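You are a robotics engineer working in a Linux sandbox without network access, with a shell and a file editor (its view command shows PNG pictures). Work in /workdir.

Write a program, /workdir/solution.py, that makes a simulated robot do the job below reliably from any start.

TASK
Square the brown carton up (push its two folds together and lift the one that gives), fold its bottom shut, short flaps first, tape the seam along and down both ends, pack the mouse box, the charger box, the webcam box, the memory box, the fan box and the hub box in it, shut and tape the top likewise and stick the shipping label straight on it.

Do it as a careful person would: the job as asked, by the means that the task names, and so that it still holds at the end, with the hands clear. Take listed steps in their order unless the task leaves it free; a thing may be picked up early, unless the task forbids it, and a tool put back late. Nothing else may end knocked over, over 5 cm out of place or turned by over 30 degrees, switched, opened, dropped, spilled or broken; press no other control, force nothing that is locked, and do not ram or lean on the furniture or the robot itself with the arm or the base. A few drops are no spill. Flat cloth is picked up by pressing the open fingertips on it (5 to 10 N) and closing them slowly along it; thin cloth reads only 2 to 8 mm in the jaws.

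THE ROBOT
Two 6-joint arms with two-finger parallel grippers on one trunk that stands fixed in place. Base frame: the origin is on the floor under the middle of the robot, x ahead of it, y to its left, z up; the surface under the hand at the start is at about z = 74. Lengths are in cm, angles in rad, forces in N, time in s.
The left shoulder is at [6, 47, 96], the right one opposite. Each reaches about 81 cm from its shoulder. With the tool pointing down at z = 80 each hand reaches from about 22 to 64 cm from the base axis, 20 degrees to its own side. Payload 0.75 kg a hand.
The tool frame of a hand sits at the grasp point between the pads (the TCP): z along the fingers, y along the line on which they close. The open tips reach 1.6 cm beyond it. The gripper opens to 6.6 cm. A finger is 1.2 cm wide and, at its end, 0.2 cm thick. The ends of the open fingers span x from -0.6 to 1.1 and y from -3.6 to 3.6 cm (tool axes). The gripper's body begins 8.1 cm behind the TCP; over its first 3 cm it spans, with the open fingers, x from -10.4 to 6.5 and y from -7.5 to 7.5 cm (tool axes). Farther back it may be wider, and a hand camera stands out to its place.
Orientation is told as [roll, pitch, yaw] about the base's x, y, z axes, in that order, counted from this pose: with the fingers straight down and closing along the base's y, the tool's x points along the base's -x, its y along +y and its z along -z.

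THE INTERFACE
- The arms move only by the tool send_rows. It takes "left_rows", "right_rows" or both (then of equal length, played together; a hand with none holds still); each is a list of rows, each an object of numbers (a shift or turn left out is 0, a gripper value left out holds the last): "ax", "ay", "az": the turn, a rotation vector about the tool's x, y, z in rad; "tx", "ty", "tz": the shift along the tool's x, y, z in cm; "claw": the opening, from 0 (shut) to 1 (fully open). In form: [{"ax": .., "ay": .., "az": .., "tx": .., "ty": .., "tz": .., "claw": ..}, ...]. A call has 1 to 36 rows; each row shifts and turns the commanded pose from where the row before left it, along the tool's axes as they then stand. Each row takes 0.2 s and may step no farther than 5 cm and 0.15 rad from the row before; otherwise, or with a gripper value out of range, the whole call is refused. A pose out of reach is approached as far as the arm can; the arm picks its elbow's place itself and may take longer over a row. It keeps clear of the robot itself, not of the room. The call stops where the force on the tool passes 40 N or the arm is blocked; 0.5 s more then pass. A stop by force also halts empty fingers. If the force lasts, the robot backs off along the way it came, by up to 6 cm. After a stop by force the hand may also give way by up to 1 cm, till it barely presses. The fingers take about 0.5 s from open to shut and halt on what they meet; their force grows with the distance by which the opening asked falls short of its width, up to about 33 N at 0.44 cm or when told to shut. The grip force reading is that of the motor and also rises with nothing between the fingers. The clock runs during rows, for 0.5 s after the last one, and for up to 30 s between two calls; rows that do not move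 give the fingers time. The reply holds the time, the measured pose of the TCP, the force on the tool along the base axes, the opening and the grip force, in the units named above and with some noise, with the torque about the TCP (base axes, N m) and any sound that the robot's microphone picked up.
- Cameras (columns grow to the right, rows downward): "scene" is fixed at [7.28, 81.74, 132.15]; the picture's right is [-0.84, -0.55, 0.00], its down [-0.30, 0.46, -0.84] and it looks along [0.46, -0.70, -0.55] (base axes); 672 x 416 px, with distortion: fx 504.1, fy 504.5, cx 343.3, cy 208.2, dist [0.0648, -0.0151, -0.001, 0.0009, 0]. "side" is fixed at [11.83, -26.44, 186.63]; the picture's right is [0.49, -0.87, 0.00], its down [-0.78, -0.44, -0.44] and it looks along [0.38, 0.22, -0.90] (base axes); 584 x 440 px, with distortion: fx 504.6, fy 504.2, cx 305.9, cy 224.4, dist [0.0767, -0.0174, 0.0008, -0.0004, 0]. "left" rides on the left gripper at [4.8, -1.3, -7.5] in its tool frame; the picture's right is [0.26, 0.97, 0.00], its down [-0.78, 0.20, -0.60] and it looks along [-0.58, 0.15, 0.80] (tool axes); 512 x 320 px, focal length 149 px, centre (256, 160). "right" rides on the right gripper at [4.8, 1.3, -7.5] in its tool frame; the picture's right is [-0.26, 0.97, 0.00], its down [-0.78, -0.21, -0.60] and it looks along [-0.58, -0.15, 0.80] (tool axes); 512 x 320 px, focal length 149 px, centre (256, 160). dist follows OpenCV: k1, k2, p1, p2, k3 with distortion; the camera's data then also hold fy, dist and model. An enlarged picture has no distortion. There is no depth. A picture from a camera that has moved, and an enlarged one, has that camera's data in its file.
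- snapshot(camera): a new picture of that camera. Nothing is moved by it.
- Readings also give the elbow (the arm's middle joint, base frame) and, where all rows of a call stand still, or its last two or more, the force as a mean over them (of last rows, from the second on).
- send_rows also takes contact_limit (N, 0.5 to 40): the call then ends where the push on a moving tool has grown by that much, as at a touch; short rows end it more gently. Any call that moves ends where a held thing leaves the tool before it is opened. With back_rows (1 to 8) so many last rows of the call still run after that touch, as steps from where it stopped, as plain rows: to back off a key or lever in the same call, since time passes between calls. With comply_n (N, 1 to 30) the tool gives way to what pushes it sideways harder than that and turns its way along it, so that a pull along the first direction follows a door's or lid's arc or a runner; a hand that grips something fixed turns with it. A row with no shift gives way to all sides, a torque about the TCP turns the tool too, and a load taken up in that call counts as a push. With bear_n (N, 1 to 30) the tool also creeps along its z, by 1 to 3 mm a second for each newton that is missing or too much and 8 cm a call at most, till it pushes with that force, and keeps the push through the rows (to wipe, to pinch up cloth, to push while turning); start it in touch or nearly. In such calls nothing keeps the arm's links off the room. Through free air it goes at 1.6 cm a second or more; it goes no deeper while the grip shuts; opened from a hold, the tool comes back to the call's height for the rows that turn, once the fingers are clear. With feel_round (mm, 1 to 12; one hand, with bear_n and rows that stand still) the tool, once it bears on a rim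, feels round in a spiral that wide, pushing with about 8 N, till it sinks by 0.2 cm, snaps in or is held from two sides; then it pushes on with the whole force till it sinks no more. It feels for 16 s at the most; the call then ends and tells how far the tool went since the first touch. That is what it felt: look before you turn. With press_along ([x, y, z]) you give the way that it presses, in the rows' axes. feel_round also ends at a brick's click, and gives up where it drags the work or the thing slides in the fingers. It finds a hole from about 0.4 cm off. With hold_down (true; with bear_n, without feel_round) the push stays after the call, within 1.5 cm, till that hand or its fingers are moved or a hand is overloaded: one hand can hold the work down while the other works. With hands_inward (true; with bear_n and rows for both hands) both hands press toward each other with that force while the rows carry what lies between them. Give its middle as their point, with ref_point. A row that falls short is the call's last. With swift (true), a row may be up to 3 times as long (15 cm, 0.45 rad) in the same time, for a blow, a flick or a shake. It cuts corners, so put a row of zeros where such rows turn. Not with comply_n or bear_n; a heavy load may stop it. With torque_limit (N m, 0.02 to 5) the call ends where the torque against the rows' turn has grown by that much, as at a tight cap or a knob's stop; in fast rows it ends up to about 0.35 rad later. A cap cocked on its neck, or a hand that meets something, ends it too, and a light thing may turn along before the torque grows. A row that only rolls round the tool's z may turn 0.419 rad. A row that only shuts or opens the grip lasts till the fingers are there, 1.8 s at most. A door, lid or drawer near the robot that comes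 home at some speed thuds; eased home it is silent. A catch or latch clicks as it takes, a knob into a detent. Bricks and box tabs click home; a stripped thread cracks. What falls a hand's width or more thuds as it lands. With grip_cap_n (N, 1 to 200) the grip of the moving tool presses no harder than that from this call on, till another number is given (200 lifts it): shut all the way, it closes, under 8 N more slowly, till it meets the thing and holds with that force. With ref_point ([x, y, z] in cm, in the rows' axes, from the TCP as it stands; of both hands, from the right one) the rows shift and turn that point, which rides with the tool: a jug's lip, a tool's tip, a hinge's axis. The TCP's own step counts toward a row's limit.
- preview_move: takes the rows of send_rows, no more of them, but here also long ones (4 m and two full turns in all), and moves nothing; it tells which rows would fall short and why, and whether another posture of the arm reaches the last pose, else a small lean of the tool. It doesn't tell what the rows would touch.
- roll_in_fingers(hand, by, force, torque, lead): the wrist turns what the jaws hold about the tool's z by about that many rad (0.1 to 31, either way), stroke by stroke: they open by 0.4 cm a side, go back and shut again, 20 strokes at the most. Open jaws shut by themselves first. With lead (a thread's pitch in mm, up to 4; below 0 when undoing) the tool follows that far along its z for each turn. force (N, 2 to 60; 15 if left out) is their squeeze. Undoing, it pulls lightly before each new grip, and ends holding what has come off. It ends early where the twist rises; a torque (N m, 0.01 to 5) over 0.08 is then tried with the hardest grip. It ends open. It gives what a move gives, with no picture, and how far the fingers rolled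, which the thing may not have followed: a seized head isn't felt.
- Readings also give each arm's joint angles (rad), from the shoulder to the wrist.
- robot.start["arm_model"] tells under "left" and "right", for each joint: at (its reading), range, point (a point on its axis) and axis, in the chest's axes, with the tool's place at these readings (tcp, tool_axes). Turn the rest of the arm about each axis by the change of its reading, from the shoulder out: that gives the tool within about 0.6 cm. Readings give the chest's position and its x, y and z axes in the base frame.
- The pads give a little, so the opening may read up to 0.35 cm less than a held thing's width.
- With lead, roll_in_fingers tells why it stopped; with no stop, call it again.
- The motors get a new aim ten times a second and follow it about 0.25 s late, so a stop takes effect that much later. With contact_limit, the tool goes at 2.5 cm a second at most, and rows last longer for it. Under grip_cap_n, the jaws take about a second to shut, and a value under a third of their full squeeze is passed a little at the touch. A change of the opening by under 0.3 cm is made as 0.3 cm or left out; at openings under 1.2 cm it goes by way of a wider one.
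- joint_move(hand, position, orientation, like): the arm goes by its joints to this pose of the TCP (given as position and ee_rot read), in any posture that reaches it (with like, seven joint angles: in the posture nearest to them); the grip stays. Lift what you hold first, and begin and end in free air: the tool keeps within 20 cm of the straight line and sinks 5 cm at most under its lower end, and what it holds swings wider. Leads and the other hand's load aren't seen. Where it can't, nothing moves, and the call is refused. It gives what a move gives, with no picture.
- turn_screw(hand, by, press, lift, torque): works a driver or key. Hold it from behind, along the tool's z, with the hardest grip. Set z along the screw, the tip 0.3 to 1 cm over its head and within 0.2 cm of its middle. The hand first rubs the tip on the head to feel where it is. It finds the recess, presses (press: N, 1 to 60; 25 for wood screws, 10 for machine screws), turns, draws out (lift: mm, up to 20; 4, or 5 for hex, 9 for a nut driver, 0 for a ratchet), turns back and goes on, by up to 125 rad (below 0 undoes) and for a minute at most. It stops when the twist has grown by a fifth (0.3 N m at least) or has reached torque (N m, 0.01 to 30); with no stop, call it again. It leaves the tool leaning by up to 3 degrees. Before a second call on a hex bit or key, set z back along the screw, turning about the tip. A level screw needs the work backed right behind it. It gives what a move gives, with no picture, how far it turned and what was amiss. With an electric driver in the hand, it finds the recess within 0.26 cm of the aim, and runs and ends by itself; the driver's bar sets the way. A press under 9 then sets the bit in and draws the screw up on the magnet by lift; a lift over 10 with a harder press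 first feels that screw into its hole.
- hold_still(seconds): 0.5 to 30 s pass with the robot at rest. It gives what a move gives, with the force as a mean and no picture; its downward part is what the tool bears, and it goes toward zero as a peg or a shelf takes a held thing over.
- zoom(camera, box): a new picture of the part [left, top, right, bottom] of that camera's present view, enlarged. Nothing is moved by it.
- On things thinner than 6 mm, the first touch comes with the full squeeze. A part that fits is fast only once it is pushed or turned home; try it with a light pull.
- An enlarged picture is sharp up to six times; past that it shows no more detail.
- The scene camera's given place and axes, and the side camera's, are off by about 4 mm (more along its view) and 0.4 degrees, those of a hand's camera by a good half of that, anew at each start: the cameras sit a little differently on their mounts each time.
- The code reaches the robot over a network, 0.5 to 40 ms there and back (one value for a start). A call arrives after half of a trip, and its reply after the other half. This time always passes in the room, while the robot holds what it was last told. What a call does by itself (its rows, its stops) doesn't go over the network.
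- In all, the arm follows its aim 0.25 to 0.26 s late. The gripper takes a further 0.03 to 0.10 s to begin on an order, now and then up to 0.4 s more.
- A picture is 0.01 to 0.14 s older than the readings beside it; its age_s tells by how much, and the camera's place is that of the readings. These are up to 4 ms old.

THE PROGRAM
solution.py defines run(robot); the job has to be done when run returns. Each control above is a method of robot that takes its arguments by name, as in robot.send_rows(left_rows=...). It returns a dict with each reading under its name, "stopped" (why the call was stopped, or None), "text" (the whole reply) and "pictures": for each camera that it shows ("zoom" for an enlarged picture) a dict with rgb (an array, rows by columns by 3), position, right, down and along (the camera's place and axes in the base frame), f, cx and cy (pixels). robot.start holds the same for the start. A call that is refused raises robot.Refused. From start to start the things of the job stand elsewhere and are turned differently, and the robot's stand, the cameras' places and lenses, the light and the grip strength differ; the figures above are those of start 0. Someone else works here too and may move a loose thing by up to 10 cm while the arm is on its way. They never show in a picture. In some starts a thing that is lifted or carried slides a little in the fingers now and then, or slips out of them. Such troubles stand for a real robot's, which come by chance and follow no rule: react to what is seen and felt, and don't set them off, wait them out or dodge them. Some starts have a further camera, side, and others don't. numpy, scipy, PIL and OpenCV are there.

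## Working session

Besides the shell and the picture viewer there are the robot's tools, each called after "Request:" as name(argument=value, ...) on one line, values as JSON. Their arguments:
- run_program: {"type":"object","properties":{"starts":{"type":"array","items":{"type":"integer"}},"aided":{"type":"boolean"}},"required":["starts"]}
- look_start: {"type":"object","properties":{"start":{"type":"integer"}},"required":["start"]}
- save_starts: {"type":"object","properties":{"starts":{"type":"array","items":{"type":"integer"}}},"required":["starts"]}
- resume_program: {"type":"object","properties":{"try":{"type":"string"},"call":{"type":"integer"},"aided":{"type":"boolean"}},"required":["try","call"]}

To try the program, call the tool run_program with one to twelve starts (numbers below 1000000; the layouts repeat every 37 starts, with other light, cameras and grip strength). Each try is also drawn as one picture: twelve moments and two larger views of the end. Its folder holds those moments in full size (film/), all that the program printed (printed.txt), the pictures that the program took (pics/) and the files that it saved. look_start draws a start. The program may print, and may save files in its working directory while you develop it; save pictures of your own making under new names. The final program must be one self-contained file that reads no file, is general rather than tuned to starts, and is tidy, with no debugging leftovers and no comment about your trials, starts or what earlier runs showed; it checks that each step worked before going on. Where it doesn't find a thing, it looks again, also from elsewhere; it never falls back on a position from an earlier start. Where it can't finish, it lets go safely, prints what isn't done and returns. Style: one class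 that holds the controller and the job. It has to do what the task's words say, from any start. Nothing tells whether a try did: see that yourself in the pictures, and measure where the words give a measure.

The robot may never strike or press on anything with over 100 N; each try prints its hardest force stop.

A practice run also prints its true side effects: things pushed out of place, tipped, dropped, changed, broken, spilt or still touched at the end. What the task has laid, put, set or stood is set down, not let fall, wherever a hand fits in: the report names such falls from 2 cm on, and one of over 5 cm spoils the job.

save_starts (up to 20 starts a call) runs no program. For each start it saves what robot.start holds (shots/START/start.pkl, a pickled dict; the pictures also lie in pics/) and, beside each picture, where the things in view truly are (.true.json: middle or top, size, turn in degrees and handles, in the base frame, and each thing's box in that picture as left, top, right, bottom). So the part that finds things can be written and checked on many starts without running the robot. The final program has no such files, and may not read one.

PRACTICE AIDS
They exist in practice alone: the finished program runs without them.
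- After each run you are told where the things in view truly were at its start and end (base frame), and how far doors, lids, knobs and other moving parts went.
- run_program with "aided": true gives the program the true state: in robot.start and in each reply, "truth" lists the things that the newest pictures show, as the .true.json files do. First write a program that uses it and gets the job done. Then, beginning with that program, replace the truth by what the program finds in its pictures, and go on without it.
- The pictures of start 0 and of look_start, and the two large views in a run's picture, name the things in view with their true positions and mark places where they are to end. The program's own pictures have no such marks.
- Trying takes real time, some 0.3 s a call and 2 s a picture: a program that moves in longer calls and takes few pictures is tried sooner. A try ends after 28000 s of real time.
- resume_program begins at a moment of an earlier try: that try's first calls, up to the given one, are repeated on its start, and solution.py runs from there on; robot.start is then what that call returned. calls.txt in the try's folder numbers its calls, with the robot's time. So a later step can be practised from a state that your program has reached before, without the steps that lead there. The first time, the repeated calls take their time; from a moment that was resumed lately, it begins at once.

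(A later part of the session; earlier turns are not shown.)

```bash
cd /workdir && cat p/g_job.py
```

```text
    # ------------------------------------------------------------ the boxes

    def lay_out_work(self):
        """Chooses the places where the carton is opened, stood up, taped and packed, clear of the tape gun.

        If the gun lies so far to the left that the arm could not hold it out over the carton, it is to move over a little.
        """
        gun, feeder = self.things['gun'], solids_of(self.things['feeder'])
        solids = solids_of(gun)
        edge = corners(solids)[..., 1].max()
        shift = np.clip(edge + 16, 0, min(3.8, gap_between(lattice(solids, 1), feeder) - 1)) if edge > -14.5 else 0
        self.gun_home, edge = shifted(gun.pose, -shift * ACROSS), edge - shift
        self.stand_place, self.tape_place = vec(38.3, max(0, edge + 16), 0), vec(37.6, max(-6, edge + 10), 0)
        self.packing_place = vec(37.5, np.clip(edge + 24, 6, 9.5), 0)
        for y in max(9, edge + 31) + np.arange(10):
            self.flat_place = vec(44.3, y, TABLE), turn(UP * np.radians(-100))
            hand = hand_points(compose(self.flat_place, at_fold(-1, 28.5, .1, .55)), FULL_OPENING)
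            if gap_between(hand + shift * ACROSS, solids) > 1:
                break

    def work_room(self):
        """The room that the carton and the left hand need."""
        y = self.flat_place[0][1]
        return np.array([block((0, -90, 70), (110, max(27, y + 16), 99)), block((0, 0, 77), (110, y + 19, 99)),
                         block((28, 0, 78), (44, 47, 99))])

    def room_for(self, hand, pose, opening, others, spare=.8):
        """How much room the hand has at a box, up to 1 cm; below zero if it cannot get there with reach to spare."""
        farther = shifted(pose, spare * unit(pose[0] - SHOULDER[hand]))
        if self.posture(hand, [shifted(farther, 7 * UP), farther, pose]) is None:
            return -1
        points = hand_points(pose, opening)
        return min(1, gap_between(points, np.vstack([PLATFORM, others])), points[-len(BODY_POINTS):, 2].min() - TABLE - .5)

    def best_grasp(self, hand, name):
        """The cost, the pose in the box's axes and the opening of the best way to take a box."""
        item, size, others, best = self.things[name], BOXES[name], self.solids(name), (9, None, None)
        for lean, flip in itertools.product(LEANS, range(4)):
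            if awkwardness(lean) >= best[0]:
                break
            for shift in {0, -np.sign(lean[0]) * (size[flip % 2] / 2 - 1.6)}:
                way = gripping(size, flip, .5, shift, *lean)
                room = self.room_for(hand, compose(item.pose, way[0]), way[1], others) if way else -1
                cost = awkwardness(lean) + .02 * abs(shift) + 2 * (1 - room)
                if room > .1 and cost < best[0]:
                    best = cost, *way
        return best

    def packing_grasp(self, name, things):
        """The box's pose, turned so that it can be taken for packing, and how it is taken; None if it cannot."""
        plan, size, names = PACKING[name], BOXES[name], list(PACKING)
        grasp, opening = gripping(size, 2, plan.lift, plan.shift)
        others = np.vstack([solids_of(things[other]) for other in names[names.index(name) + 1:] + ['carton']])
        poses = [compose(things[name].pose, (0 * UP, turn(UP * SQUARE * flip))) for flip in range(0, 4, 1 if size[0] == size[1] else 2)]
        rooms = [self.room_for(LEFT, compose(pose, grasp), opening, others) for pose in poses]
        return (poses[np.argmax(rooms)], grasp, opening) if max(rooms) > .4 else None

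    def in_the_way(self, name):
        points = lattice(solids_of(self.things[name]), 2)
        return gap_between(points, self.work_room()) < 0 or not self.packing_grasp(name, self.things)

    def free_places(self, name):
        """Poses on the table where the box is out of the way and can be taken for packing."""
        size, found = BOXES[name], []
        others = np.vstack([self.solids(name), grown(self.work_room(), -.7)])
        places = grid(vec(46, 48, TABLE + size[2] / 2), 13.5, 18, 1.5).reshape(-1, 3)
        off_wood = np.clip(places[:, 1] + 6 - self.wood_end, 0, 6) * (3 if name == 'charger' else .3)
        for yaw in np.radians(np.arange(0, 180, 30)):
            points = lattice(solids_of(thing(name, 0 * UP, yaw)), 2.5)
            gaps = distances((places[:, None] + points).reshape(-1, 3), others).min(0).reshape(len(places), -1).min(1)
            costs = np.abs(gaps - 2.8) - .04 * np.minimum(places[:, 1], 54) + off_wood
            found += [(cost, place, yaw) for cost, gap, place in zip(costs, gaps, places) if gap > 1.5]
        settled = [other for other in BOXES if other != name and other in self.things and not self.in_the_way(other)]
        for _, place, yaw in sorted(found, key=lambda entry: entry[0]):
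            things = {**self.things, name: thing(name, place, yaw)}
            if all(self.packing_grasp(other, things) for other in [name] + settled):
                yield from ((place, turn(UP * angle)) for angle in (yaw, yaw + np.pi))

    def handover_places(self, name):
        """Poses on top of the flat carton where the left hand can take over a box from the right one."""
        carton = self.things['carton'].pose
        places = [compose(carton, (vec(u, v, 1.15 + BOXES[name][2] / 2), np.eye(3)))[0] for u in range(0, 17, 2) for v in (-4, 0, 4)]
        for place in sorted(places, key=lambda place: norm(place[:2] - (40, 4))):
            yield from ((place, turn(UP * yaw)) for yaw in np.radians(np.arange(0, 360, 30)))

    def take_box(self, hand, name, grasp, opening):
        frame = self.close_in(hand, name, grasp, opening, 3)
        if self.room_for(hand, compose(frame, grasp), opening, self.solids(name), 0) < -.1:
            raise RuntimeError(f'there is no room for the fingers at the {name} box')
        self.move({hand: [grasp]}, 6, frame)
        if norm(self.lag(hand)) > 1.2:
            raise RuntimeError(f'the fingers do not get round the {name} box')
        self.grip(hand, 0)
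        place, axes = compose(inverse(self.at(hand)), frame)
        across = np.abs(axes[1, :2]).argmax()
        if abs(self.width(hand) + .1 - BOXES[name][across]) > .45:
            raise RuntimeError(f'the {name} box is not in the fingers')
        aligned = turn(np.cross(axes[:, across], ACROSS * np.sign(axes[1, across]))) @ axes
        self.things[name].pose = compose(self.at(hand), (place * (1, 0, 1), aligned))
        self.hold(hand, name, 1.)
        self.move({hand: [shifted(self.aim(hand), 7 * UP)]}, 12)

    def set_box_down(self, hand):
        """Sets the held box down out of the way, or within the reach of the left hand."""
        name = self.arm[hand].held
        opening, others = min(FULL_OPENING, self.width(hand) + 1.5), self.solids(name)
        for place in self.free_places(name) if hand == LEFT else self.handover_places(name):
            pose = self.holding(hand, place)
            if self.room_for(hand, pose, opening, others) > .3:
                break
        else:
            raise RuntimeError(f'there is no free place for the {name} box')
        self.approach(hand, [shifted(pose, 7 * UP), pose])
        self.move({hand: [shifted(pose, 2 * UP)]}, 10)
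        self.settle(hand, within=.3)
        self.move({hand: [pose]}, 4)
        self.release(hand, opening)
        self.things[name].pose = place
        self.move({hand: [shifted(pose, 7 * UP)]}, 12)
        self.find(name, [hand])

    def move_box(self, names):
        """Moves the one of these boxes that is easiest to take."""
        for hand in HANDS:
            name, (_, grasp, opening) = min(((name, self.best_grasp(hand, name)) for name in names), key=lambda entry: entry[1][0])
            if grasp:
                self.park(*(other for other in HANDS if other != hand))
                self.take_box(hand, name, grasp, opening)
                return self.set_box_down(hand)
        raise RuntimeError(f'neither hand can take the {names[0]} box')

    def make_room(self):
        for _ in range(2 * len(BOXES)):
            names = [name for name in BOXES if self.in_the_way(name)]
            if not names:
                return self.slide_gun_home()
            self.move_box(names)
        raise RuntimeError('the boxes are still in the way')

    def in_carton(self, name):
        place = compose(inverse(self.things['carton'].pose), self.things[name].pose)[0]
        return (np.abs(place) < (HALF_LENGTH, HALF_WIDTH, SHORT_HINGE - 1)).all()

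    def pack(self, name):
        """Sets a box down in the carton. One that has fallen in is set down anew if the fingers can get at it."""
        plan = PACKING[name]
        self.park(RIGHT)
        if not self.packing_grasp(name, self.things):
            if self.in_carton(name) and not self.best_grasp(LEFT, name)[1]:
                del self.things[name]
                return
            self.move_box([name])
        self.things[name].pose, grasp, opening = self.packing_grasp(name, self.things)
        self.take_box(LEFT, name, grasp, opening)
        carton, planned = self.things['carton'].pose, compose(packed(name), grasp)
        height = CARRYING_HEIGHT - carton[0][2]
        over = lifted(shifted(planned, plan.aside * ACROSS), height)
        entry = vec(over[0][0] / 2, 19, height), over[1]
        self.approach(LEFT, [entry, over, planned], carton)
        carton = self.find('carton', [LEFT]).pose
        self.move({LEFT: [over]}, 15, carton)
        self.gauge(LEFT, vec(.7, .05, .7, .02, .15, .02))
        slid = self.arm[LEFT].grasp[0] - inverse(grasp)[0]
        if norm(slid) > 1.2 or norm(turn_of(self.arm[LEFT].grasp[1] @ grasp[1])) > .2:
            raise RuntimeError(f'the {name} box has slid in the fingers')
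        goal = shifted(planned, -planned[1] @ slid)
        above = shifted(goal, (5.6 if plan.aside else 4) * UP)
        self.move({LEFT: [shifted(above, plan.aside * ACROSS)]}, 10, carton)
        self.settle(LEFT, within=.15)
        self.move({LEFT: [above, goal]}, 4, carton)
        if self.lag(LEFT)[2] > 1.2:
            raise RuntimeError(f'the {name} box does not go down into the carton')
        self.release(LEFT, self.width(LEFT) + .9)
        self.things[name].pose = compose(carton, (plan.place + (FLOOR + BOXES[name][2] / 2) * UP, turn(UP * heading(plan.way))))
        if name == 'webcam':
            self.nudge_to_wall(goal, carton)
        self.move({LEFT: [lifted(goal, height)]}, 10, carton)
        self.check_packed(name)
        del self.things[name]
        self.move({LEFT: [entry]}, 15, carton)

    def nudge_to_wall(self, let_go, carton):
        """Pushes the box that was just let go up to the left wall, which leaves room for a long one beside it."""
        along = (let_go[0] + TIP * let_go[1][:, 2])[0]
        over, beside, pushed = ((vec(along, across, FLOOR + height) - TIP * let_go[1][:, 2], let_go[1])
                                for across, height in ((.6, 7), (.6, 3.4), (3.1, 3.4)))
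        self.move({LEFT: [shifted(let_go, 4 * UP), over]}, 10, carton)
        self.grip(LEFT, 0)
        self.settle(LEFT)
        self.move({LEFT: [beside, pushed, shifted(pushed, -ACROSS), over]}, 4, carton)

    def check_packed(self, name):
        item = self.things[name]
        views = self.look(item.pose[0], 9, [LEFT])
        if max(search(item, [view], [evidence(view, item, self.solids(name))], 2, [0])[1] for view in views) < .2:
            raise RuntimeError(f'the {name} box does not lie at its place in the carton')

    # ------------------------------------------------------------ squaring the carton up

    def touch(self, hand, frames):
        """A pose of the fingertips on the flat carton that they can keep while it slides through these poses."""
        middle, along = (0, range(-8, 3, 2)) if hand == LEFT else (22, range(20, 25, 2))
        for u, v in sorted(itertools.product(along, range(-10, 11, 2)), key=lambda at: np.hypot(at[0] - middle, at[1])):
            for lean in 0, .1:
                pose = fingertips(vec(u, v, 1.1), mix(-UP, SIDE[hand] * AHEAD, lean), -ACROSS)
                run = [compose(frame, shifted(pose, rise * UP)) for frame in frames for rise in (5, 0)]
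                if min(place[0] for place, _ in run) > min(31, frames[0][0][0]) and self.posture(hand, run) is not None:
                    return pose
        return None

    def drag_carton(self):
        """Slides the flat carton, under the fingertips, to where both hands have room at its folds."""
        for _ in range(5):
            start, end = self.things['carton'].pose, self.flat_place
            askew = norm(turn_of(start[1] @ end[1].T)) > .08
            if norm(start[0] - end[0]) < 1.5 and not askew:
                return
            between = start[0] + (end[0] - start[0]) * ACROSS, start[1]
            ways = [(HANDS, [between, end]), (HANDS, [(start[0], end[1])]), ([LEFT], [between, (end[0] - 5 * AHEAD, start[1])])]
            for hands, frames in ways if askew else [([LEFT], [between, (end[0], start[1])])]:
                touches = {hand: self.touch(hand, [start] + frames) for hand in hands}
                if all(touches.values()):
                    break
            else:
                raise RuntimeError('the flat carton is out of reach')

            def at(rise, *frames):
                return {hand: [compose(frame, shifted(pose, rise * UP)) for frame in frames] for hand, pose in touches.items()}

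            start = self.hover('carton', {hand: [shifted(pose, 5 * UP), pose] for hand, pose in touches.items()}, 3)
            self.move(at(1.5, start), 10)
            self.move(at(-.7, start), 3)
            self.move(at(-.7, *frames), 4)
            self.move(at(5, frames[-1]), 4)
            self.things['carton'].pose = frames[-1]
            self.find('carton', hands)
        raise RuntimeError('the flat carton does not come along')

    def break_open(self):
        """Pushes the two folds together and lifts the right one."""
        self.drag_carton()
        frame = self.hover('carton', {LEFT: [at_fold(1, -12.5, 7, .35), at_fold(1, -11, .2, .35)],
                                      RIGHT: [at_fold(-1, 28.5, 7, .55), at_fold(-1, 28.5, .1, .55), under_wall(75)]}, FULL_OPENING)
        self.move({LEFT: [at_fold(1, -12.5, 1, .35)], RIGHT: [at_fold(-1, 28.5, 1, .55)]}, 8, frame)
        self.settle(*HANDS)
        self.move({LEFT: [at_fold(1, -12.3, .3, .35), at_fold(1, -11.2, .35, .35)],
                   RIGHT: [at_fold(-1, 28.3, .2, .55), at_fold(-1, 26.1, .3, .55)]}, 2, frame)
        self.move({RIGHT: [at_fold(-1, 25.2, 1.8, .55), at_fold(-1, 24.4, 3.6, .6), under_wall(18, 15.5, 2.2)]}, 2, frame)
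        rise = (25, 15, 1.9), (35, 14.5, 1.3), (45, 14, .9), (55, 14, .6), (65, 14, .6), (78, 14, .6)
        self.move({LEFT: [at_fold(1, -11, 1 + angle / 78, max(.35, np.radians(angle - 38))) for angle, _, _ in rise],
                   RIGHT: [under_wall(*step) for step in rise]}, 4, frame)
        frame = shifted(frame, min(0, self.stand_place[1] + 11 - frame[0][1]) * ACROSS)
< truncated lines 253-459 >
... = compose(home, reared(share * pull + rise * UP, 1.1 * share + .015 * rise, swing))
                    if backward(RIGHT, compose(pose, AT_HANDLE), self.error[RIGHT], margin=.1) is not None:
                        break
                way.append(pose)
            return way + [hanging]

        def merit(way):
            tools = [compose(pose, AT_HANDLE) for pose in way]
            if self.posture(RIGHT, tools) is None:
                return -99
            levers = [norm((np.array([place - WRIST_TO_TOOL * axes[:, 2], place]) - SHOULDER[RIGHT])[:, :2]) for place, axes in tools]
            room = min(gap_between(place + points @ axes.T, others) for place, axes in filled(way)[2:])
            return min(room, 2) - .3 * max(0, np.max(np.dot(levers, (1.53, .85))) - 125)

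        return max((way_along(-length * mix(AHEAD, ACROSS, angle)) for length in (14, 18, 22, 26, 30) for angle in (0, .15, -.15, .3, .45)), key=merit)

    def grip_gun(self, load):
        left_at = self.things['gun'].pose
        frame = self.close_in(RIGHT, 'gun', AT_HANDLE, 4.6, 5)
        if norm(frame[0] - left_at[0]) > 2.5:
            self.gun_home = frame
        self.move({RIGHT: [AT_HANDLE]}, 6, frame)
        self.settle(RIGHT, within=.3)
        self.grip(RIGHT, 0)
        self.handle_width = self.width(RIGHT)
        if abs(self.handle_width - 2.1) > .3:
            raise RuntimeError('the tape gun is not in the fingers')
        self.hold(RIGHT, 'gun', load)

    def let_go_of_gun(self):
        self.release(RIGHT, 4.6)
        self.things['gun'].pose = self.gun_home
        self.move({RIGHT: [shifted(self.aim(RIGHT), 12 * UP)]})
        self.find('gun', [RIGHT])

    def slide_gun_home(self):
        for _ in range(3):
            if apart(self.things['gun'].pose, self.gun_home) < 1:
                return
            self.grip_gun(0)
            self.move_gun([self.gun_home], 4)
            self.let_go_of_gun()
        if apart(self.things['gun'].pose, self.gun_home) > 2:
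            raise RuntimeError('the tape gun does not come to its place')

    def take_gun(self):
        """Takes the gun by its handle and rears it up, so that it hangs from the fingers."""
        self.grip_gun(4.4)
        self.move_gun(self.rearing_way(self.things['gun'].pose)[1:], 8)

    def move_gun(self, poses, speed, frame=(np.zeros(3), np.eye(3))):
        self.move({RIGHT: [self.holding(RIGHT, pose) for pose in poses]}, speed, frame)

    def gauge_gun(self, side=-1):
        """Looks how the gun sits. It has twisted away from the end that it last pressed on, by as much as the jaws have opened."""
        arm = self.arm[RIGHT]
        twist = np.interp(self.width(RIGHT) - self.handle_width, (0, .23, .45, .7, 1.1), np.radians((0, 10, 17, 24, 32)))
        arm.grasp = compose((0 * UP, turn(UP * (-side * twist - heading(-arm.grasp[1][:, 0])))), arm.grasp)
        self.things['gun'].pose = compose(self.at(RIGHT), arm.grasp)
        self.gauge(RIGHT, vec(1, .15, .5, .04, .12, .04))

    def put_gun_back(self):
        way = self.rearing_way(self.gun_home)[::-1]
        self.move_gun(way[:1], 10)
        self.gauge_gun()
        self.move_gun(way, 8)
        self.let_go_of_gun()

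    def roll(self, speed, *steps):
        """Moves the hanging gun along the seam, as little askew as the wrist allows."""
        frame = self.things['carton'].pose
        for skew in np.arange(.05, .5, .02):
            tools = [self.holding(RIGHT, compose(frame, rolling(*step, skew))) for step in steps]
            to_spare = skew > .18 or backward(RIGHT, tools[-1], self.error[RIGHT], margin=.13) is not None
            if to_spare and self.track(RIGHT, filled([self.aim(RIGHT)] + tools)[1:], self.arm[RIGHT].wish):
                break
        self.move({RIGHT: tools}, speed)

    def roller_height(self):
        return compose(self.things['gun'].pose, (ROLLER, np.eye(3)))[0][2] - self.things['carton'].pose[0][2] - LID

    def feel_roller(self):
        """While the roller bears on the lid, learns how far the gun has slid through the fingers."""
        arm = self.arm[RIGHT]
        arm.grasp = compose(arm.grasp, ((self.roller_height() - 1.2) * AHEAD, np.eye(3)))

    def tape_end(self, side, tilt, torque):
        """Rolls the tape up the far end (side 1) or down the near one.

        A straight grip gives way before the roller presses enough, so the hand turns on till the handle jams in it.
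        """
        heights = [-4.6, -1.25][::side]
        self.roll(6, (13.3 * side, -3.3 - .8 * side, tilt))
        self.settle(RIGHT, within=.35)
        free, inward = self.aim(RIGHT), -side * self.things['carton'].pose[1][:, 0]
        rest, twist = self.reading['right_torque'][1], 0
        self.move({RIGHT: [shifted(free, 1.4 * inward)]}, 5)
        for _ in range(3):
            rise = (self.aim(RIGHT)[0] - free[0]) * UP
            while (lacking := torque - side * (rest - self.reading['right_torque'][1])) > .06:
                twist += np.clip(.2 * lacking, .035, .15)
                if twist > .65:
                    raise RuntimeError('the roller finds no hold on the end of the carton')
                self.move({RIGHT: [compose(shifted(free, rise + (1.4 + twist) * inward), (0 * UP, turn(UP * side * twist)))]}, 5)
            self.gauge_gun(side)
            for height in heights:
                way = height - self.roller_height()
                self.move({RIGHT: [shifted(self.aim(RIGHT), (way + np.clip(way, -.2, .2)) * UP)]}, 1.2)
            if len(re.findall(r'\brip\b', self.reading['text'])) >= 2:
                break
            heights, torque = [height + .2 * np.sign(height + 2.5) for height in heights], torque + .1
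        self.move({RIGHT: [lifted(free, self.aim(RIGHT)[0][2] + 2.5 - side)]}, 6)
        self.gauge_gun(side)

    def check_tape(self):
        """Makes sure that the seam and both ends are more orange than the card beside them."""
        frame, solids = self.things['carton'].pose, self.solids()
        path = [((side * 11.4, 0, LID - down), side * AHEAD) for side in (1, -1) for down in (1.2, 2.7, 4.3)]
        path += [((along, 0, LID + .1), UP) for along in np.arange(-9.9, 10, 1.8)]
        middles, normals = np.transpose(path, (1, 0, 2)) @ frame[1].T
        points = frame[0] + middles[:, None] + np.outer((-1.2, 1.2, -5, 5), frame[1][:, 1])
        self.park(LEFT)
        views = []
        for side, point in (1, points[1].mean(0)), (-1, points[4].mean(0)):
            eyes = [frame[0] + frame[1] @ (23 * side, across, height) for across in (-8, -12, -16) for height in (9, 13, 17)]
            self.peer(RIGHT, eyes, point)
            views += self.look(point, 8, [RIGHT], fixed=False)
        self.park(RIGHT)
        excess = np.full(len(path), -9.)
        for view in views + self.look(frame[0] + LID * UP, 14):
            seen = in_sight(view, (points + .3 * normals[:, None]).reshape(-1, 3), solids).reshape(-1, 4)
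            seen &= (unit(view.pose[0] - points) * normals[:, None]).sum(2) > .2
            saturation = np.ma.array(sample(balanced(view)[1], project(view, points)), mask=~seen)
            excess = np.maximum(excess, (saturation[:, :2].mean(1) - saturation[:, 2:].mean(1)).filled(-9))
        if excess[excess > -9].min(initial=1) < .05 or min(excess[1:3].max(), excess[4:6].max()) < .05:
            raise RuntimeError('the tape does not run all along the seam and down both ends')

    def tape_seam(self):
        """Runs the tape up the far end, along the seam and down the near end."""
        self.close_long_flaps()
        self.take_gun()
        self.roll(10, (13.3, 3, 10))
        self.gauge_gun()
        frame = self.find('carton').pose
        self.tape_end(1, 8, 1.1)
        self.roll(5, (13, 3, 10), (10, 3, 10))
        self.roll(2.5, (10, -.3, 10))
        self.feel_roller()
        self.roll(3, (10, -.6, 10), (5, -.6, 10))
        self.move({LEFT: [leaning(1, vec(-2, across, LID + rise)) for across, rise in ((-1.3, 1.5), (5.5, 1.5), (5.5, -2))]}, 7, frame)
        self.roll(4, (-10.7, -.6, 10))
        self.feel_roller()
        self.roll(3, (-11, 1.5, 10), (-14, 1.5, 15))
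        self.roll(8, (-14, .5, 35))
        self.tape_end(-1, 60, .87)
        self.roll(6, (-16, -2, 40), (-17, 9, 20))
        self.move({LEFT: [leaning(1, vec(-2, 16, LID + 8))]}, 15, frame)
        self.move_gun([shifted(rolling(-8, 12, -40), -16 * ACROSS)], 15, frame)
        self.put_gun_back()
        self.slide_gun_home()
        self.find('carton')
        self.check_tape()

    def peel_label(self):
        """Takes the label by its free end, with the hand swung so that it can go on to the carton."""
        feeder = self.things['feeder'].pose
        onward = compose(inverse(feeder), self.things['carton'].pose)

        def way(swing):
            return [at_label(point, swing) for point in PEELING] + [compose(onward, at_label(point, swing)) for point in LAYING]

        def merit(swing):
            """The hand needs room, and its wrist should not have to straighten."""
            run = [compose(feeder, pose) for pose in way(swing)]
            joints = self.posture(RIGHT, run)
            if joints is None:
                return -9
            bend = np.abs(self.track(RIGHT, filled(run), joints))[:, 4].min()
            return min(1.5, gap_between(hand_points(run[1], 3), np.vstack([PLATFORM, self.solids('feeder')]))) + min(1, 4 * bend)

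        self.park(LEFT)
        self.swing = max((-.5, .5, -.25, .25, -.75, .75, 0), key=merit)
        peel = way(self.swing)[:len(PEELING)]
        feeder = self.hover('feeder', {RIGHT: way(self.swing)}, 3)
        self.move({RIGHT: peel[1:2]}, 10, feeder)
        self.settle(RIGHT)
        self.move({RIGHT: peel[2:3]}, 5, feeder)
        self.settle(RIGHT, within=.15)
        self.grip(RIGHT, 0)
        self.move({RIGHT: peel[3:]}, 3, feeder)
        left_behind = self.spot('feeder', self.things['feeder'], self.look(feeder[0], 12))
        if left_behind and left_behind.colour > .45:
            raise RuntimeError('the label is still on its feeder')

    def lay_label(self):
        """Lays the label beside the tape from its far edge on; the left hand holds it while the right one lets go."""
        frame = self.find('carton').pose
        lay = [at_label(point, self.swing) for point in LAYING]
        hold = [leaning(1, LABEL_EDGE + vec(-2.5, 1, rise), .7) for rise in (7, 2, -.8)]
        self.approach(RIGHT, lay, frame)
        self.move({RIGHT: lay[1:2]}, 10, frame)
        self.settle(RIGHT, within=.15)
        self.move({RIGHT: lay[2:]}, 3, frame)
        self.approach(LEFT, hold, frame, 0)
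        self.move({LEFT: hold[1:]}, 5, frame)
        self.grip(RIGHT, 1.3)
        self.move({RIGHT: [shifted(lay[-1], way) for way in (vec(-3, 0, .3), vec(-5, 0, 8))]}, 4, frame)
        self.move({LEFT: hold[:1]}, 8, frame)
        self.park(LEFT)

    def press_label(self):
        dabs = [fingertips(LABEL_EDGE + vec(along, 0, rise), mix(-UP, AHEAD, .5), -AHEAD)
                for along in np.linspace(-.7, -10.7, 9) for rise in (1, -.5, 1)]
        frame = self.hover('carton', {RIGHT: [shifted(dabs[0], 4 * UP)] + dabs}, 4)
        self.move({RIGHT: dabs[:1]}, 8, frame)
        self.move({RIGHT: dabs[1:]}, 3, frame)
        self.move({RIGHT: [shifted(dabs[-1], 6 * UP)]}, 8, frame)
        self.park(RIGHT)
        place, axes = compose(self.find('carton').pose, (LABEL_EDGE - LABEL[0] / 2 * AHEAD, np.eye(3)))
        label = self.spot('label', thing('label', place, axes=axes), self.look(place, 11))
        if not label or norm(turn_of(label.pose[1] @ axes.T)) > .15:
            raise RuntimeError('the label does not lie straight on the carton')

    # ------------------------------------------------------------ the whole job

    def steps(self):
        return [('find the things', self.survey),
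                ('make room', self.make_room),
                ('square the carton up', self.square_up),
                ('stand it up', self.stand_up),
                ('fold the short bottom flaps', self.fold_bottom_short_flaps),
                ('shut and tape the bottom', self.tape_seam),
                ('turn the carton over', self.turn_over),
                ('spread its long flaps', self.spread_long_flaps),
                *((f'pack the {name} box', functools.partial(self.pack, name)) for name in PACKING),
                ('fold the short top flaps', self.fold_top_short_flaps),
                ('push the carton to the tape gun', self.shove_to_tape_place),
                ('shut and tape the top', self.tape_seam),
                ('peel the label off', self.peel_label),
                ('lay it on the carton', self.lay_label),
                ('press it down', self.press_label),
                ('take the hands away', functools.partial(self.park, *HANDS))]

    def back_off(self, hand):
        """Draws the hand back from what it may touch: along its fingers if it can, then upward."""
        for rise in 0, 4:
            pose = self.aim(hand)
            for way in rise * UP - 5 * pose[1][:, 2], 3 * UP - 3 * pose[1][:, 2], 5 * UP:
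                if self.track(hand, straight(pose, shifted(pose, way), 4), self.arm[hand].wish):
                    self.move({hand: [shifted(pose, way)]}, 6)
                    break

    def free_hand(self, hand):
        """Puts down what the hand holds, or looks where it has fallen, and draws the hand back."""
        name, width = self.arm[hand].held, self.width(hand)
        if name == 'gun' and width > 1.5:
            self.back_off(hand)
            return self.put_gun_back()
        if name in BOXES and width > 1.5:
            return self.set_box_down(hand)
        if name == 'carton' and width > .1:
            self.move({hand: [shifted(self.aim(hand), (TABLE - corners(solids_of(self.things[name]))[..., 2].min()) * UP)]}, 4)
        if name or width > .1:
            self.release(hand, min(FULL_OPENING, width + 1.5))
        self.back_off(hand)
        if name not in (None, 'carton'):
            self.find_fallen(name, hand)

    def recover(self):
        """Takes the hands away, and looks at the carton anew."""
        for hand in LEFT, RIGHT:
            self.free_hand(hand)
        self.park(*HANDS)
        if 'carton' in self.things:
            self.find('carton', loose=range(5))

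    def attempt(self, *actions):
        """Whether the actions went through."""
        try:
            for action in actions:
                action()
        except Exception as trouble:
            print('Trouble:', trouble)
            return False
        return True

    def work(self):
        steps = self.steps()
        for done, (_, step) in enumerate(steps):
            if not self.attempt(step) and not any(self.attempt(self.recover, step) for _ in range(RETRIES)):
                self.attempt(self.recover)
                return print('Not done:', '; '.join(title for title, _ in steps[done:]))


def run(robot):
    Packer(robot).work()
```

```bash
cd /workdir && sed -n 250,462p p/g_job.py
```

```text
        self.move({LEFT: [at_fold(1, -11, 1 + angle / 78, max(.35, np.radians(angle - 38))) for angle, _, _ in rise],
                   RIGHT: [under_wall(*step) for step in rise]}, 4, frame)
        frame = shifted(frame, min(0, self.stand_place[1] + 11 - frame[0][1]) * ACROSS)
        self.move({LEFT: [at_fold(1, -11, 2, .7)], RIGHT: [under_wall(*rise[-1])]}, 4, frame)
        self.wait(3)
        self.move({RIGHT: [under_wall(angle, 14) for angle in (60, 45, 30, 21)]}, 5, frame)
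        self.move({LEFT: [at_fold(1, -14, 5, .6), at_fold(1, -16, 14, .5)]}, 10, frame)
        self.things['carton'].pose, self.things['carton'].angles[0] = frame, np.radians(58)
        if self.find('carton', HANDS, [0]).angles[0] > np.radians(78):
            raise RuntimeError('neither fold gives')

    def bend_past_square(self, push):
        """Pins the lying carton down, and holds its wall at this angle till the creases have set."""
        frame = self.hover('carton', {LEFT: [pinning(8, 3), pinning(0)]}, 0)
        self.move({LEFT: [pinning(4, 2), pinning(2)]}, 8, frame)
        self.settle(LEFT, within=.3)
        self.move({LEFT: [pinning(-.2)]}, 3, frame)
        angles = np.linspace(80 - np.degrees(self.things['carton'].angles[0]), push, 16)
        sweep = [under_wall(angles[0], 18)] + [under_wall(angle) for angle in angles]
        self.approach(RIGHT, sweep, frame, FULL_OPENING)
        self.move({RIGHT: sweep}, 8, frame)
        self.wait(10)
        self.move({RIGHT: [under_wall(angle) for angle in np.linspace(push, 60, 10)]}, 8, frame)
        self.move({LEFT: [pinning(2), pinning(6, 3), pinning(20, 3)], RIGHT: [under_wall(55, radius) for radius in (14, 17, 22)]}, 8, frame)
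        self.things['carton'].angles[0] = 0

    def square_up(self):
        if self.things['carton'].angles[0] > np.radians(78):
            self.break_open()
        push = 142.
        for _ in range(5):
            self.bend_past_square(push)
            carton = self.find('carton', [RIGHT], [0])
            if carton.angles[0] < np.radians(2.5):
                place, axes = compose(carton.pose, lying_middle(carton.angles[0]))
                self.things['carton'] = thing('tube', place, 0, carton.angles, axes)
                return
            push += min(np.degrees(carton.angles[0]), 6)
        raise RuntimeError('the carton does not stay square')

    # ------------------------------------------------------------ folding

    def pinch(self, hand):
        """Takes the tube by the flap of its left wall."""
        side = SIDE[hand]
        frame = self.hover('carton', {hand: [pinching(side, 5.5), pinching(side)]}, 5)
        self.move({hand: [pinching(side, 3)]}, 10, frame)
        self.settle(hand)
        self.move({hand: [pinching(side)]}, 6, frame)
        self.grip(hand, 0)
        if not .1 < self.width(hand) < .6:
            raise RuntimeError('the flap is not in the fingers')
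        self.hold(hand, 'carton')

    def let_go_of_flap(self, hand):
        self.release(hand, 4.6)
        self.move({hand: [compose(self.aim(hand), (-6 * UP, np.eye(3)))]}, 10)

    def carry_tube(self, hand, poses):
        self.move({hand: [compose(pose, pinching(SIDE[hand])) for pose in poses[:-1]]}, 8)
        self.move({hand: [compose(poses[-1], pinching(SIDE[hand]))]}, 4)

    def stand_up(self):
        self.park(LEFT)
        self.pinch(RIGHT)
        place, axes = self.things['carton'].pose
        standing = self.stand_place + (TABLE + REST_HEIGHT['tube'] + .1) * UP, turn(-UP * SQUARE)
        self.carry_tube(RIGHT, [(place + 4 * UP, axes), (at_height((place + standing[0]) / 2, 92), axes @ turn(-.5 * AHEAD)),
                                shifted(standing, 4 * UP), standing])
        self.let_go_of_flap(RIGHT)
        self.things['carton'].pose = shifted(standing, -.1 * UP)
        self.find('carton', [RIGHT], [0])

    def fold_short_flap(self, hand):
        """Bends a short flap of the tube in, so far that it stays shut, while the other hand holds the tube."""
        side, index = SIDE[hand], 2 if hand == LEFT else 1
        out = -side * AHEAD
        start = shifted(at_short_corner(side, 0, 6.8, 6.55), 1.5 * out)
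        for push in 161, 165, 168:
            sweep = [at_short_corner(side, *step) for step in ((50, 6.3), (70, 5.5), (90,), (115,), (135,), (push,))]
            frame = self.things['carton'].pose
            self.approach(hand, [shifted(start, 6 * UP + 1.5 * out), start] + sweep, frame, 0)
            self.move({hand: [start]}, 12, frame)
            self.settle(hand)
            self.move({hand: [at_short_corner(side, angle, 6.8, 6.55) for angle in (0, 25)]}, 3, frame)
            self.move({hand: sweep}, 8, frame)
            self.wait(16)
            self.move({hand: [at_short_corner(side, *step) for step in ((120,), (90,), (40,), (15, 12))]}, 10, frame)
            self.things['carton'].angles[index] = np.radians(87)
            if self.find('carton', [hand], [0, index]).angles[index] > np.radians(82):
                return
        raise RuntimeError('a short flap does not stay down')

    def fold_bottom_short_flaps(self):
        self.pinch(RIGHT)
        self.fold_short_flap(LEFT)
        self.let_go_of_flap(RIGHT)
        self.park(RIGHT)
        self.pinch(LEFT)
        self.fold_short_flap(RIGHT)
        self.park(RIGHT)
        place = self.things['carton'].pose[0]
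        poses = [(place + 1.5 * UP, turn(UP * np.radians(yaw))) for yaw in (-90, -60, -30, 0)]
        end = at_height(self.tape_place, TABLE + REST_HEIGHT['tube']), poses[-1][1]
        self.carry_tube(LEFT, poses + [shifted(end, 1.5 * UP), end])
        self.let_go_of_flap(LEFT)
        self.things['carton'].pose = end
        self.find('carton', [LEFT], [0])

    def close_long_flaps(self):
        """Folds the long flaps down from both sides; the left hand stays across the seam."""
        carton = self.things['carton']
        if carton.angles[3:].min() > np.radians(80):
            frame = self.hover('carton', {LEFT: [behind_long_flap(1, 90, 9.2, down) for down in (-7, 2.3)]}, 0)
            return self.move({LEFT: [behind_long_flap(1, 90, 9.2, 2.3)]}, 4, frame)
        runs = {}
        for (hand, side), angle in zip(SIDE.items(), np.degrees(carton.angles[3:])):
            if carton.angles[3:].max() < -.5:
                angle, runs[hand] = 0, [shifted(at_long_edge(side, -90), 3 * side * ACROSS + rise * UP) for rise in (9, 0)]
                runs[hand] += [at_long_edge(side, angle) for angle in range(-90, 1, 15)]
            else:
                runs[hand] = [shifted(folding_long_flap(side, angle), vec(0, out * side, rise)) for out, rise in ((4, 8), (1.5, .5))]
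            runs[hand] += [folding_long_flap(side, min(90, angle + more)) for more in (5, 15, 30, 45, 60, 75)] + [folding_long_flap(side, 90)]
        frame = self.hover('carton', runs, 0)
        self.move({hand: run[1:2] for hand, run in runs.items()}, 10, frame)
        self.settle(*HANDS)
        self.move({hand: run[2:] for hand, run in runs.items()}, 4.5, frame)
        self.move({LEFT: [behind_long_flap(1, 90, radius, -.3) for radius in (7.2, 9.2)]}, 3, frame)
        self.move({LEFT: [behind_long_flap(1, 90, 9.2, 2.3)], RIGHT: [behind_long_flap(-1, 90, 4.5, -1)]}, 3, frame)
        self.move({RIGHT: [behind_long_flap(-1, 90, -7.5, -8)]}, 15, frame)
        self.things['carton'].angles[1:] = SQUARE
        if self.find('carton', [RIGHT], [0, 3, 4]).angles[3:].min() < np.radians(80):
            raise RuntimeError('the long flaps do not shut')

    def clamp_and_turn(self, start, end, height):
        """Takes the carton between the fingertips of both hands and tips it a quarter turn toward the robot."""
        def both(*steps):
            return {hand: [clamping(side, *step) for step in steps] for hand, side in SIDE.items()}

        self.move(both((start, SQUARE, 2.5), (start, SQUARE, 1)))
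        self.settle(*HANDS)
        self.move(both((start, SQUARE, -.6)), 3)
        self.move(both((at_height(start, height), SQUARE, -.6), (at_height(end, height), 0, -.6)), 8)
        self.move(both((end, 0, -.6)), 5)
        self.move(both((end, 0, 2)), 4)

    def turn_over(self):
        grip, crate = vec(2, 0, .7), at_height(self.packing_place, TABLE + REST_HEIGHT['crate'])
        frame = self.hover('carton', {hand: [clamping(side, grip + 10 * UP, SQUARE, 5), clamping(side, grip, SQUARE, 0), clamping(side, grip, 0, 0)]
                                      for hand, side in SIDE.items()}, 5.3)
        halfway = at_height(crate - 2.5 * AHEAD, 87.2)
        self.clamp_and_turn(compose(frame, (grip, np.eye(3)))[0], halfway, 95)
        again = halfway + 3.9 * AHEAD
        self.move({hand: [clamping(side, again + rise * UP, roll, 2.5) for roll, rise in ((0, 3), (SQUARE, 3))] for hand, side in SIDE.items()})
        end = crate + vec(-2, 0, 3.3)
        self.clamp_and_turn(again, end, 92)
        self.move({hand: [clamping(side, end + 16 * UP, 0, 8)] for hand, side in SIDE.items()})
        self.things['carton'] = thing('crate', crate, 0, np.zeros(5))
        self.find('carton', HANDS)

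    def bend_flaps(self, pose_at, angles, seconds, leave):
        """Bends two opposite flaps of the open carton with both hands, and holds them till they have set."""
        runs = {hand: [shifted(pose_at(side, angles[0]), 7 * UP)] + [pose_at(side, angle) for angle in angles] for hand, side in SIDE.items()}
        frame = self.hover('carton', runs, 0)
        self.move({hand: run[1:2] for hand, run in runs.items()}, 12, frame)
        self.settle(*HANDS)
        self.move({hand: run[2:] for hand, run in runs.items()}, 6, frame)
        self.wait(seconds)
        self.move({hand: [pose_at(side, angle) for angle in leave] + [shifted(pose_at(side, leave[-1] * .75), 8 * UP)]
                   for hand, side in SIDE.items()}, 8, frame)

    def spread_long_flaps(self):
        self.bend_flaps(inside_long_flap, np.linspace(15, -150, 12), 4, (-110, -85, -60))
        self.things['carton'].angles[3:] = -SQUARE
        if self.find('carton', HANDS, [3, 4]).angles[3:].max() > np.radians(-70):
            raise RuntimeError('a long flap does not stay out')

    def fold_top_short_flaps(self):
        for push in 150, 154:
            self.bend_flaps(at_short_middle, np.linspace(-15, push, 9), 18, (85, 60))
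            self.things['carton'].angles[1:3] = np.radians(87)
            if self.find('carton', HANDS, [1, 2]).angles[1:3].min() > np.radians(82):
                return
        raise RuntimeError('a short flap does not stay down')

    def shove_to_tape_place(self):
        self.park(RIGHT)
        frame = self.hover('carton', {LEFT: [shifted(shoving(12), 12 * UP), shoving(12), shoving(-10)]}, FULL_OPENING)
        end = vec(frame[0][0], self.tape_place[1], frame[0][2]), np.eye(3)
        self.move({LEFT: [shoving(12), shoving(1)]}, 10, frame)
        self.settle(LEFT)
        self.move({LEFT: [compose(frame, shoving(0)), compose(end, shoving(0))]}, 4)
        self.move({LEFT: [shoving(12), shifted(shoving(12), 12 * UP)]}, 10, end)
        self.things['carton'].pose = end
        self.find('carton', [LEFT])

    # ------------------------------------------------------------ tape and label

    def rearing_way(self, home):
        """The way up from the gun's place that has most room and does not overtax the shoulder."""
        others = np.vstack([PLATFORM, self.solids('gun')])
        points = np.vstack([lattice(shape('gun', ())[0], 3), hand_points(AT_HANDLE, 2)])
        hanging = compose((self.tape_place + vec(0, -20, 93), np.eye(3)), rolling(9, 0, 10))

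        def way_along(pull):
            """It swings no more than the wrist needs."""
            way, swing = [home], 0
            for share, rise in (.2, 0), (.4, 0), (.6, 0), (.8, 0), (1, 0), (1, 4), (1, 9):
                for swing in np.arange(swing, 2, .1):
                    pose = compose(home, reared(share * pull + rise * UP, 1.1 * share + .015 * rise, swing))
                    if backward(RIGHT, compose(pose, AT_HANDLE), self.error[RIGHT], margin=.1) is not None:
                        break
                way.append(pose)
```

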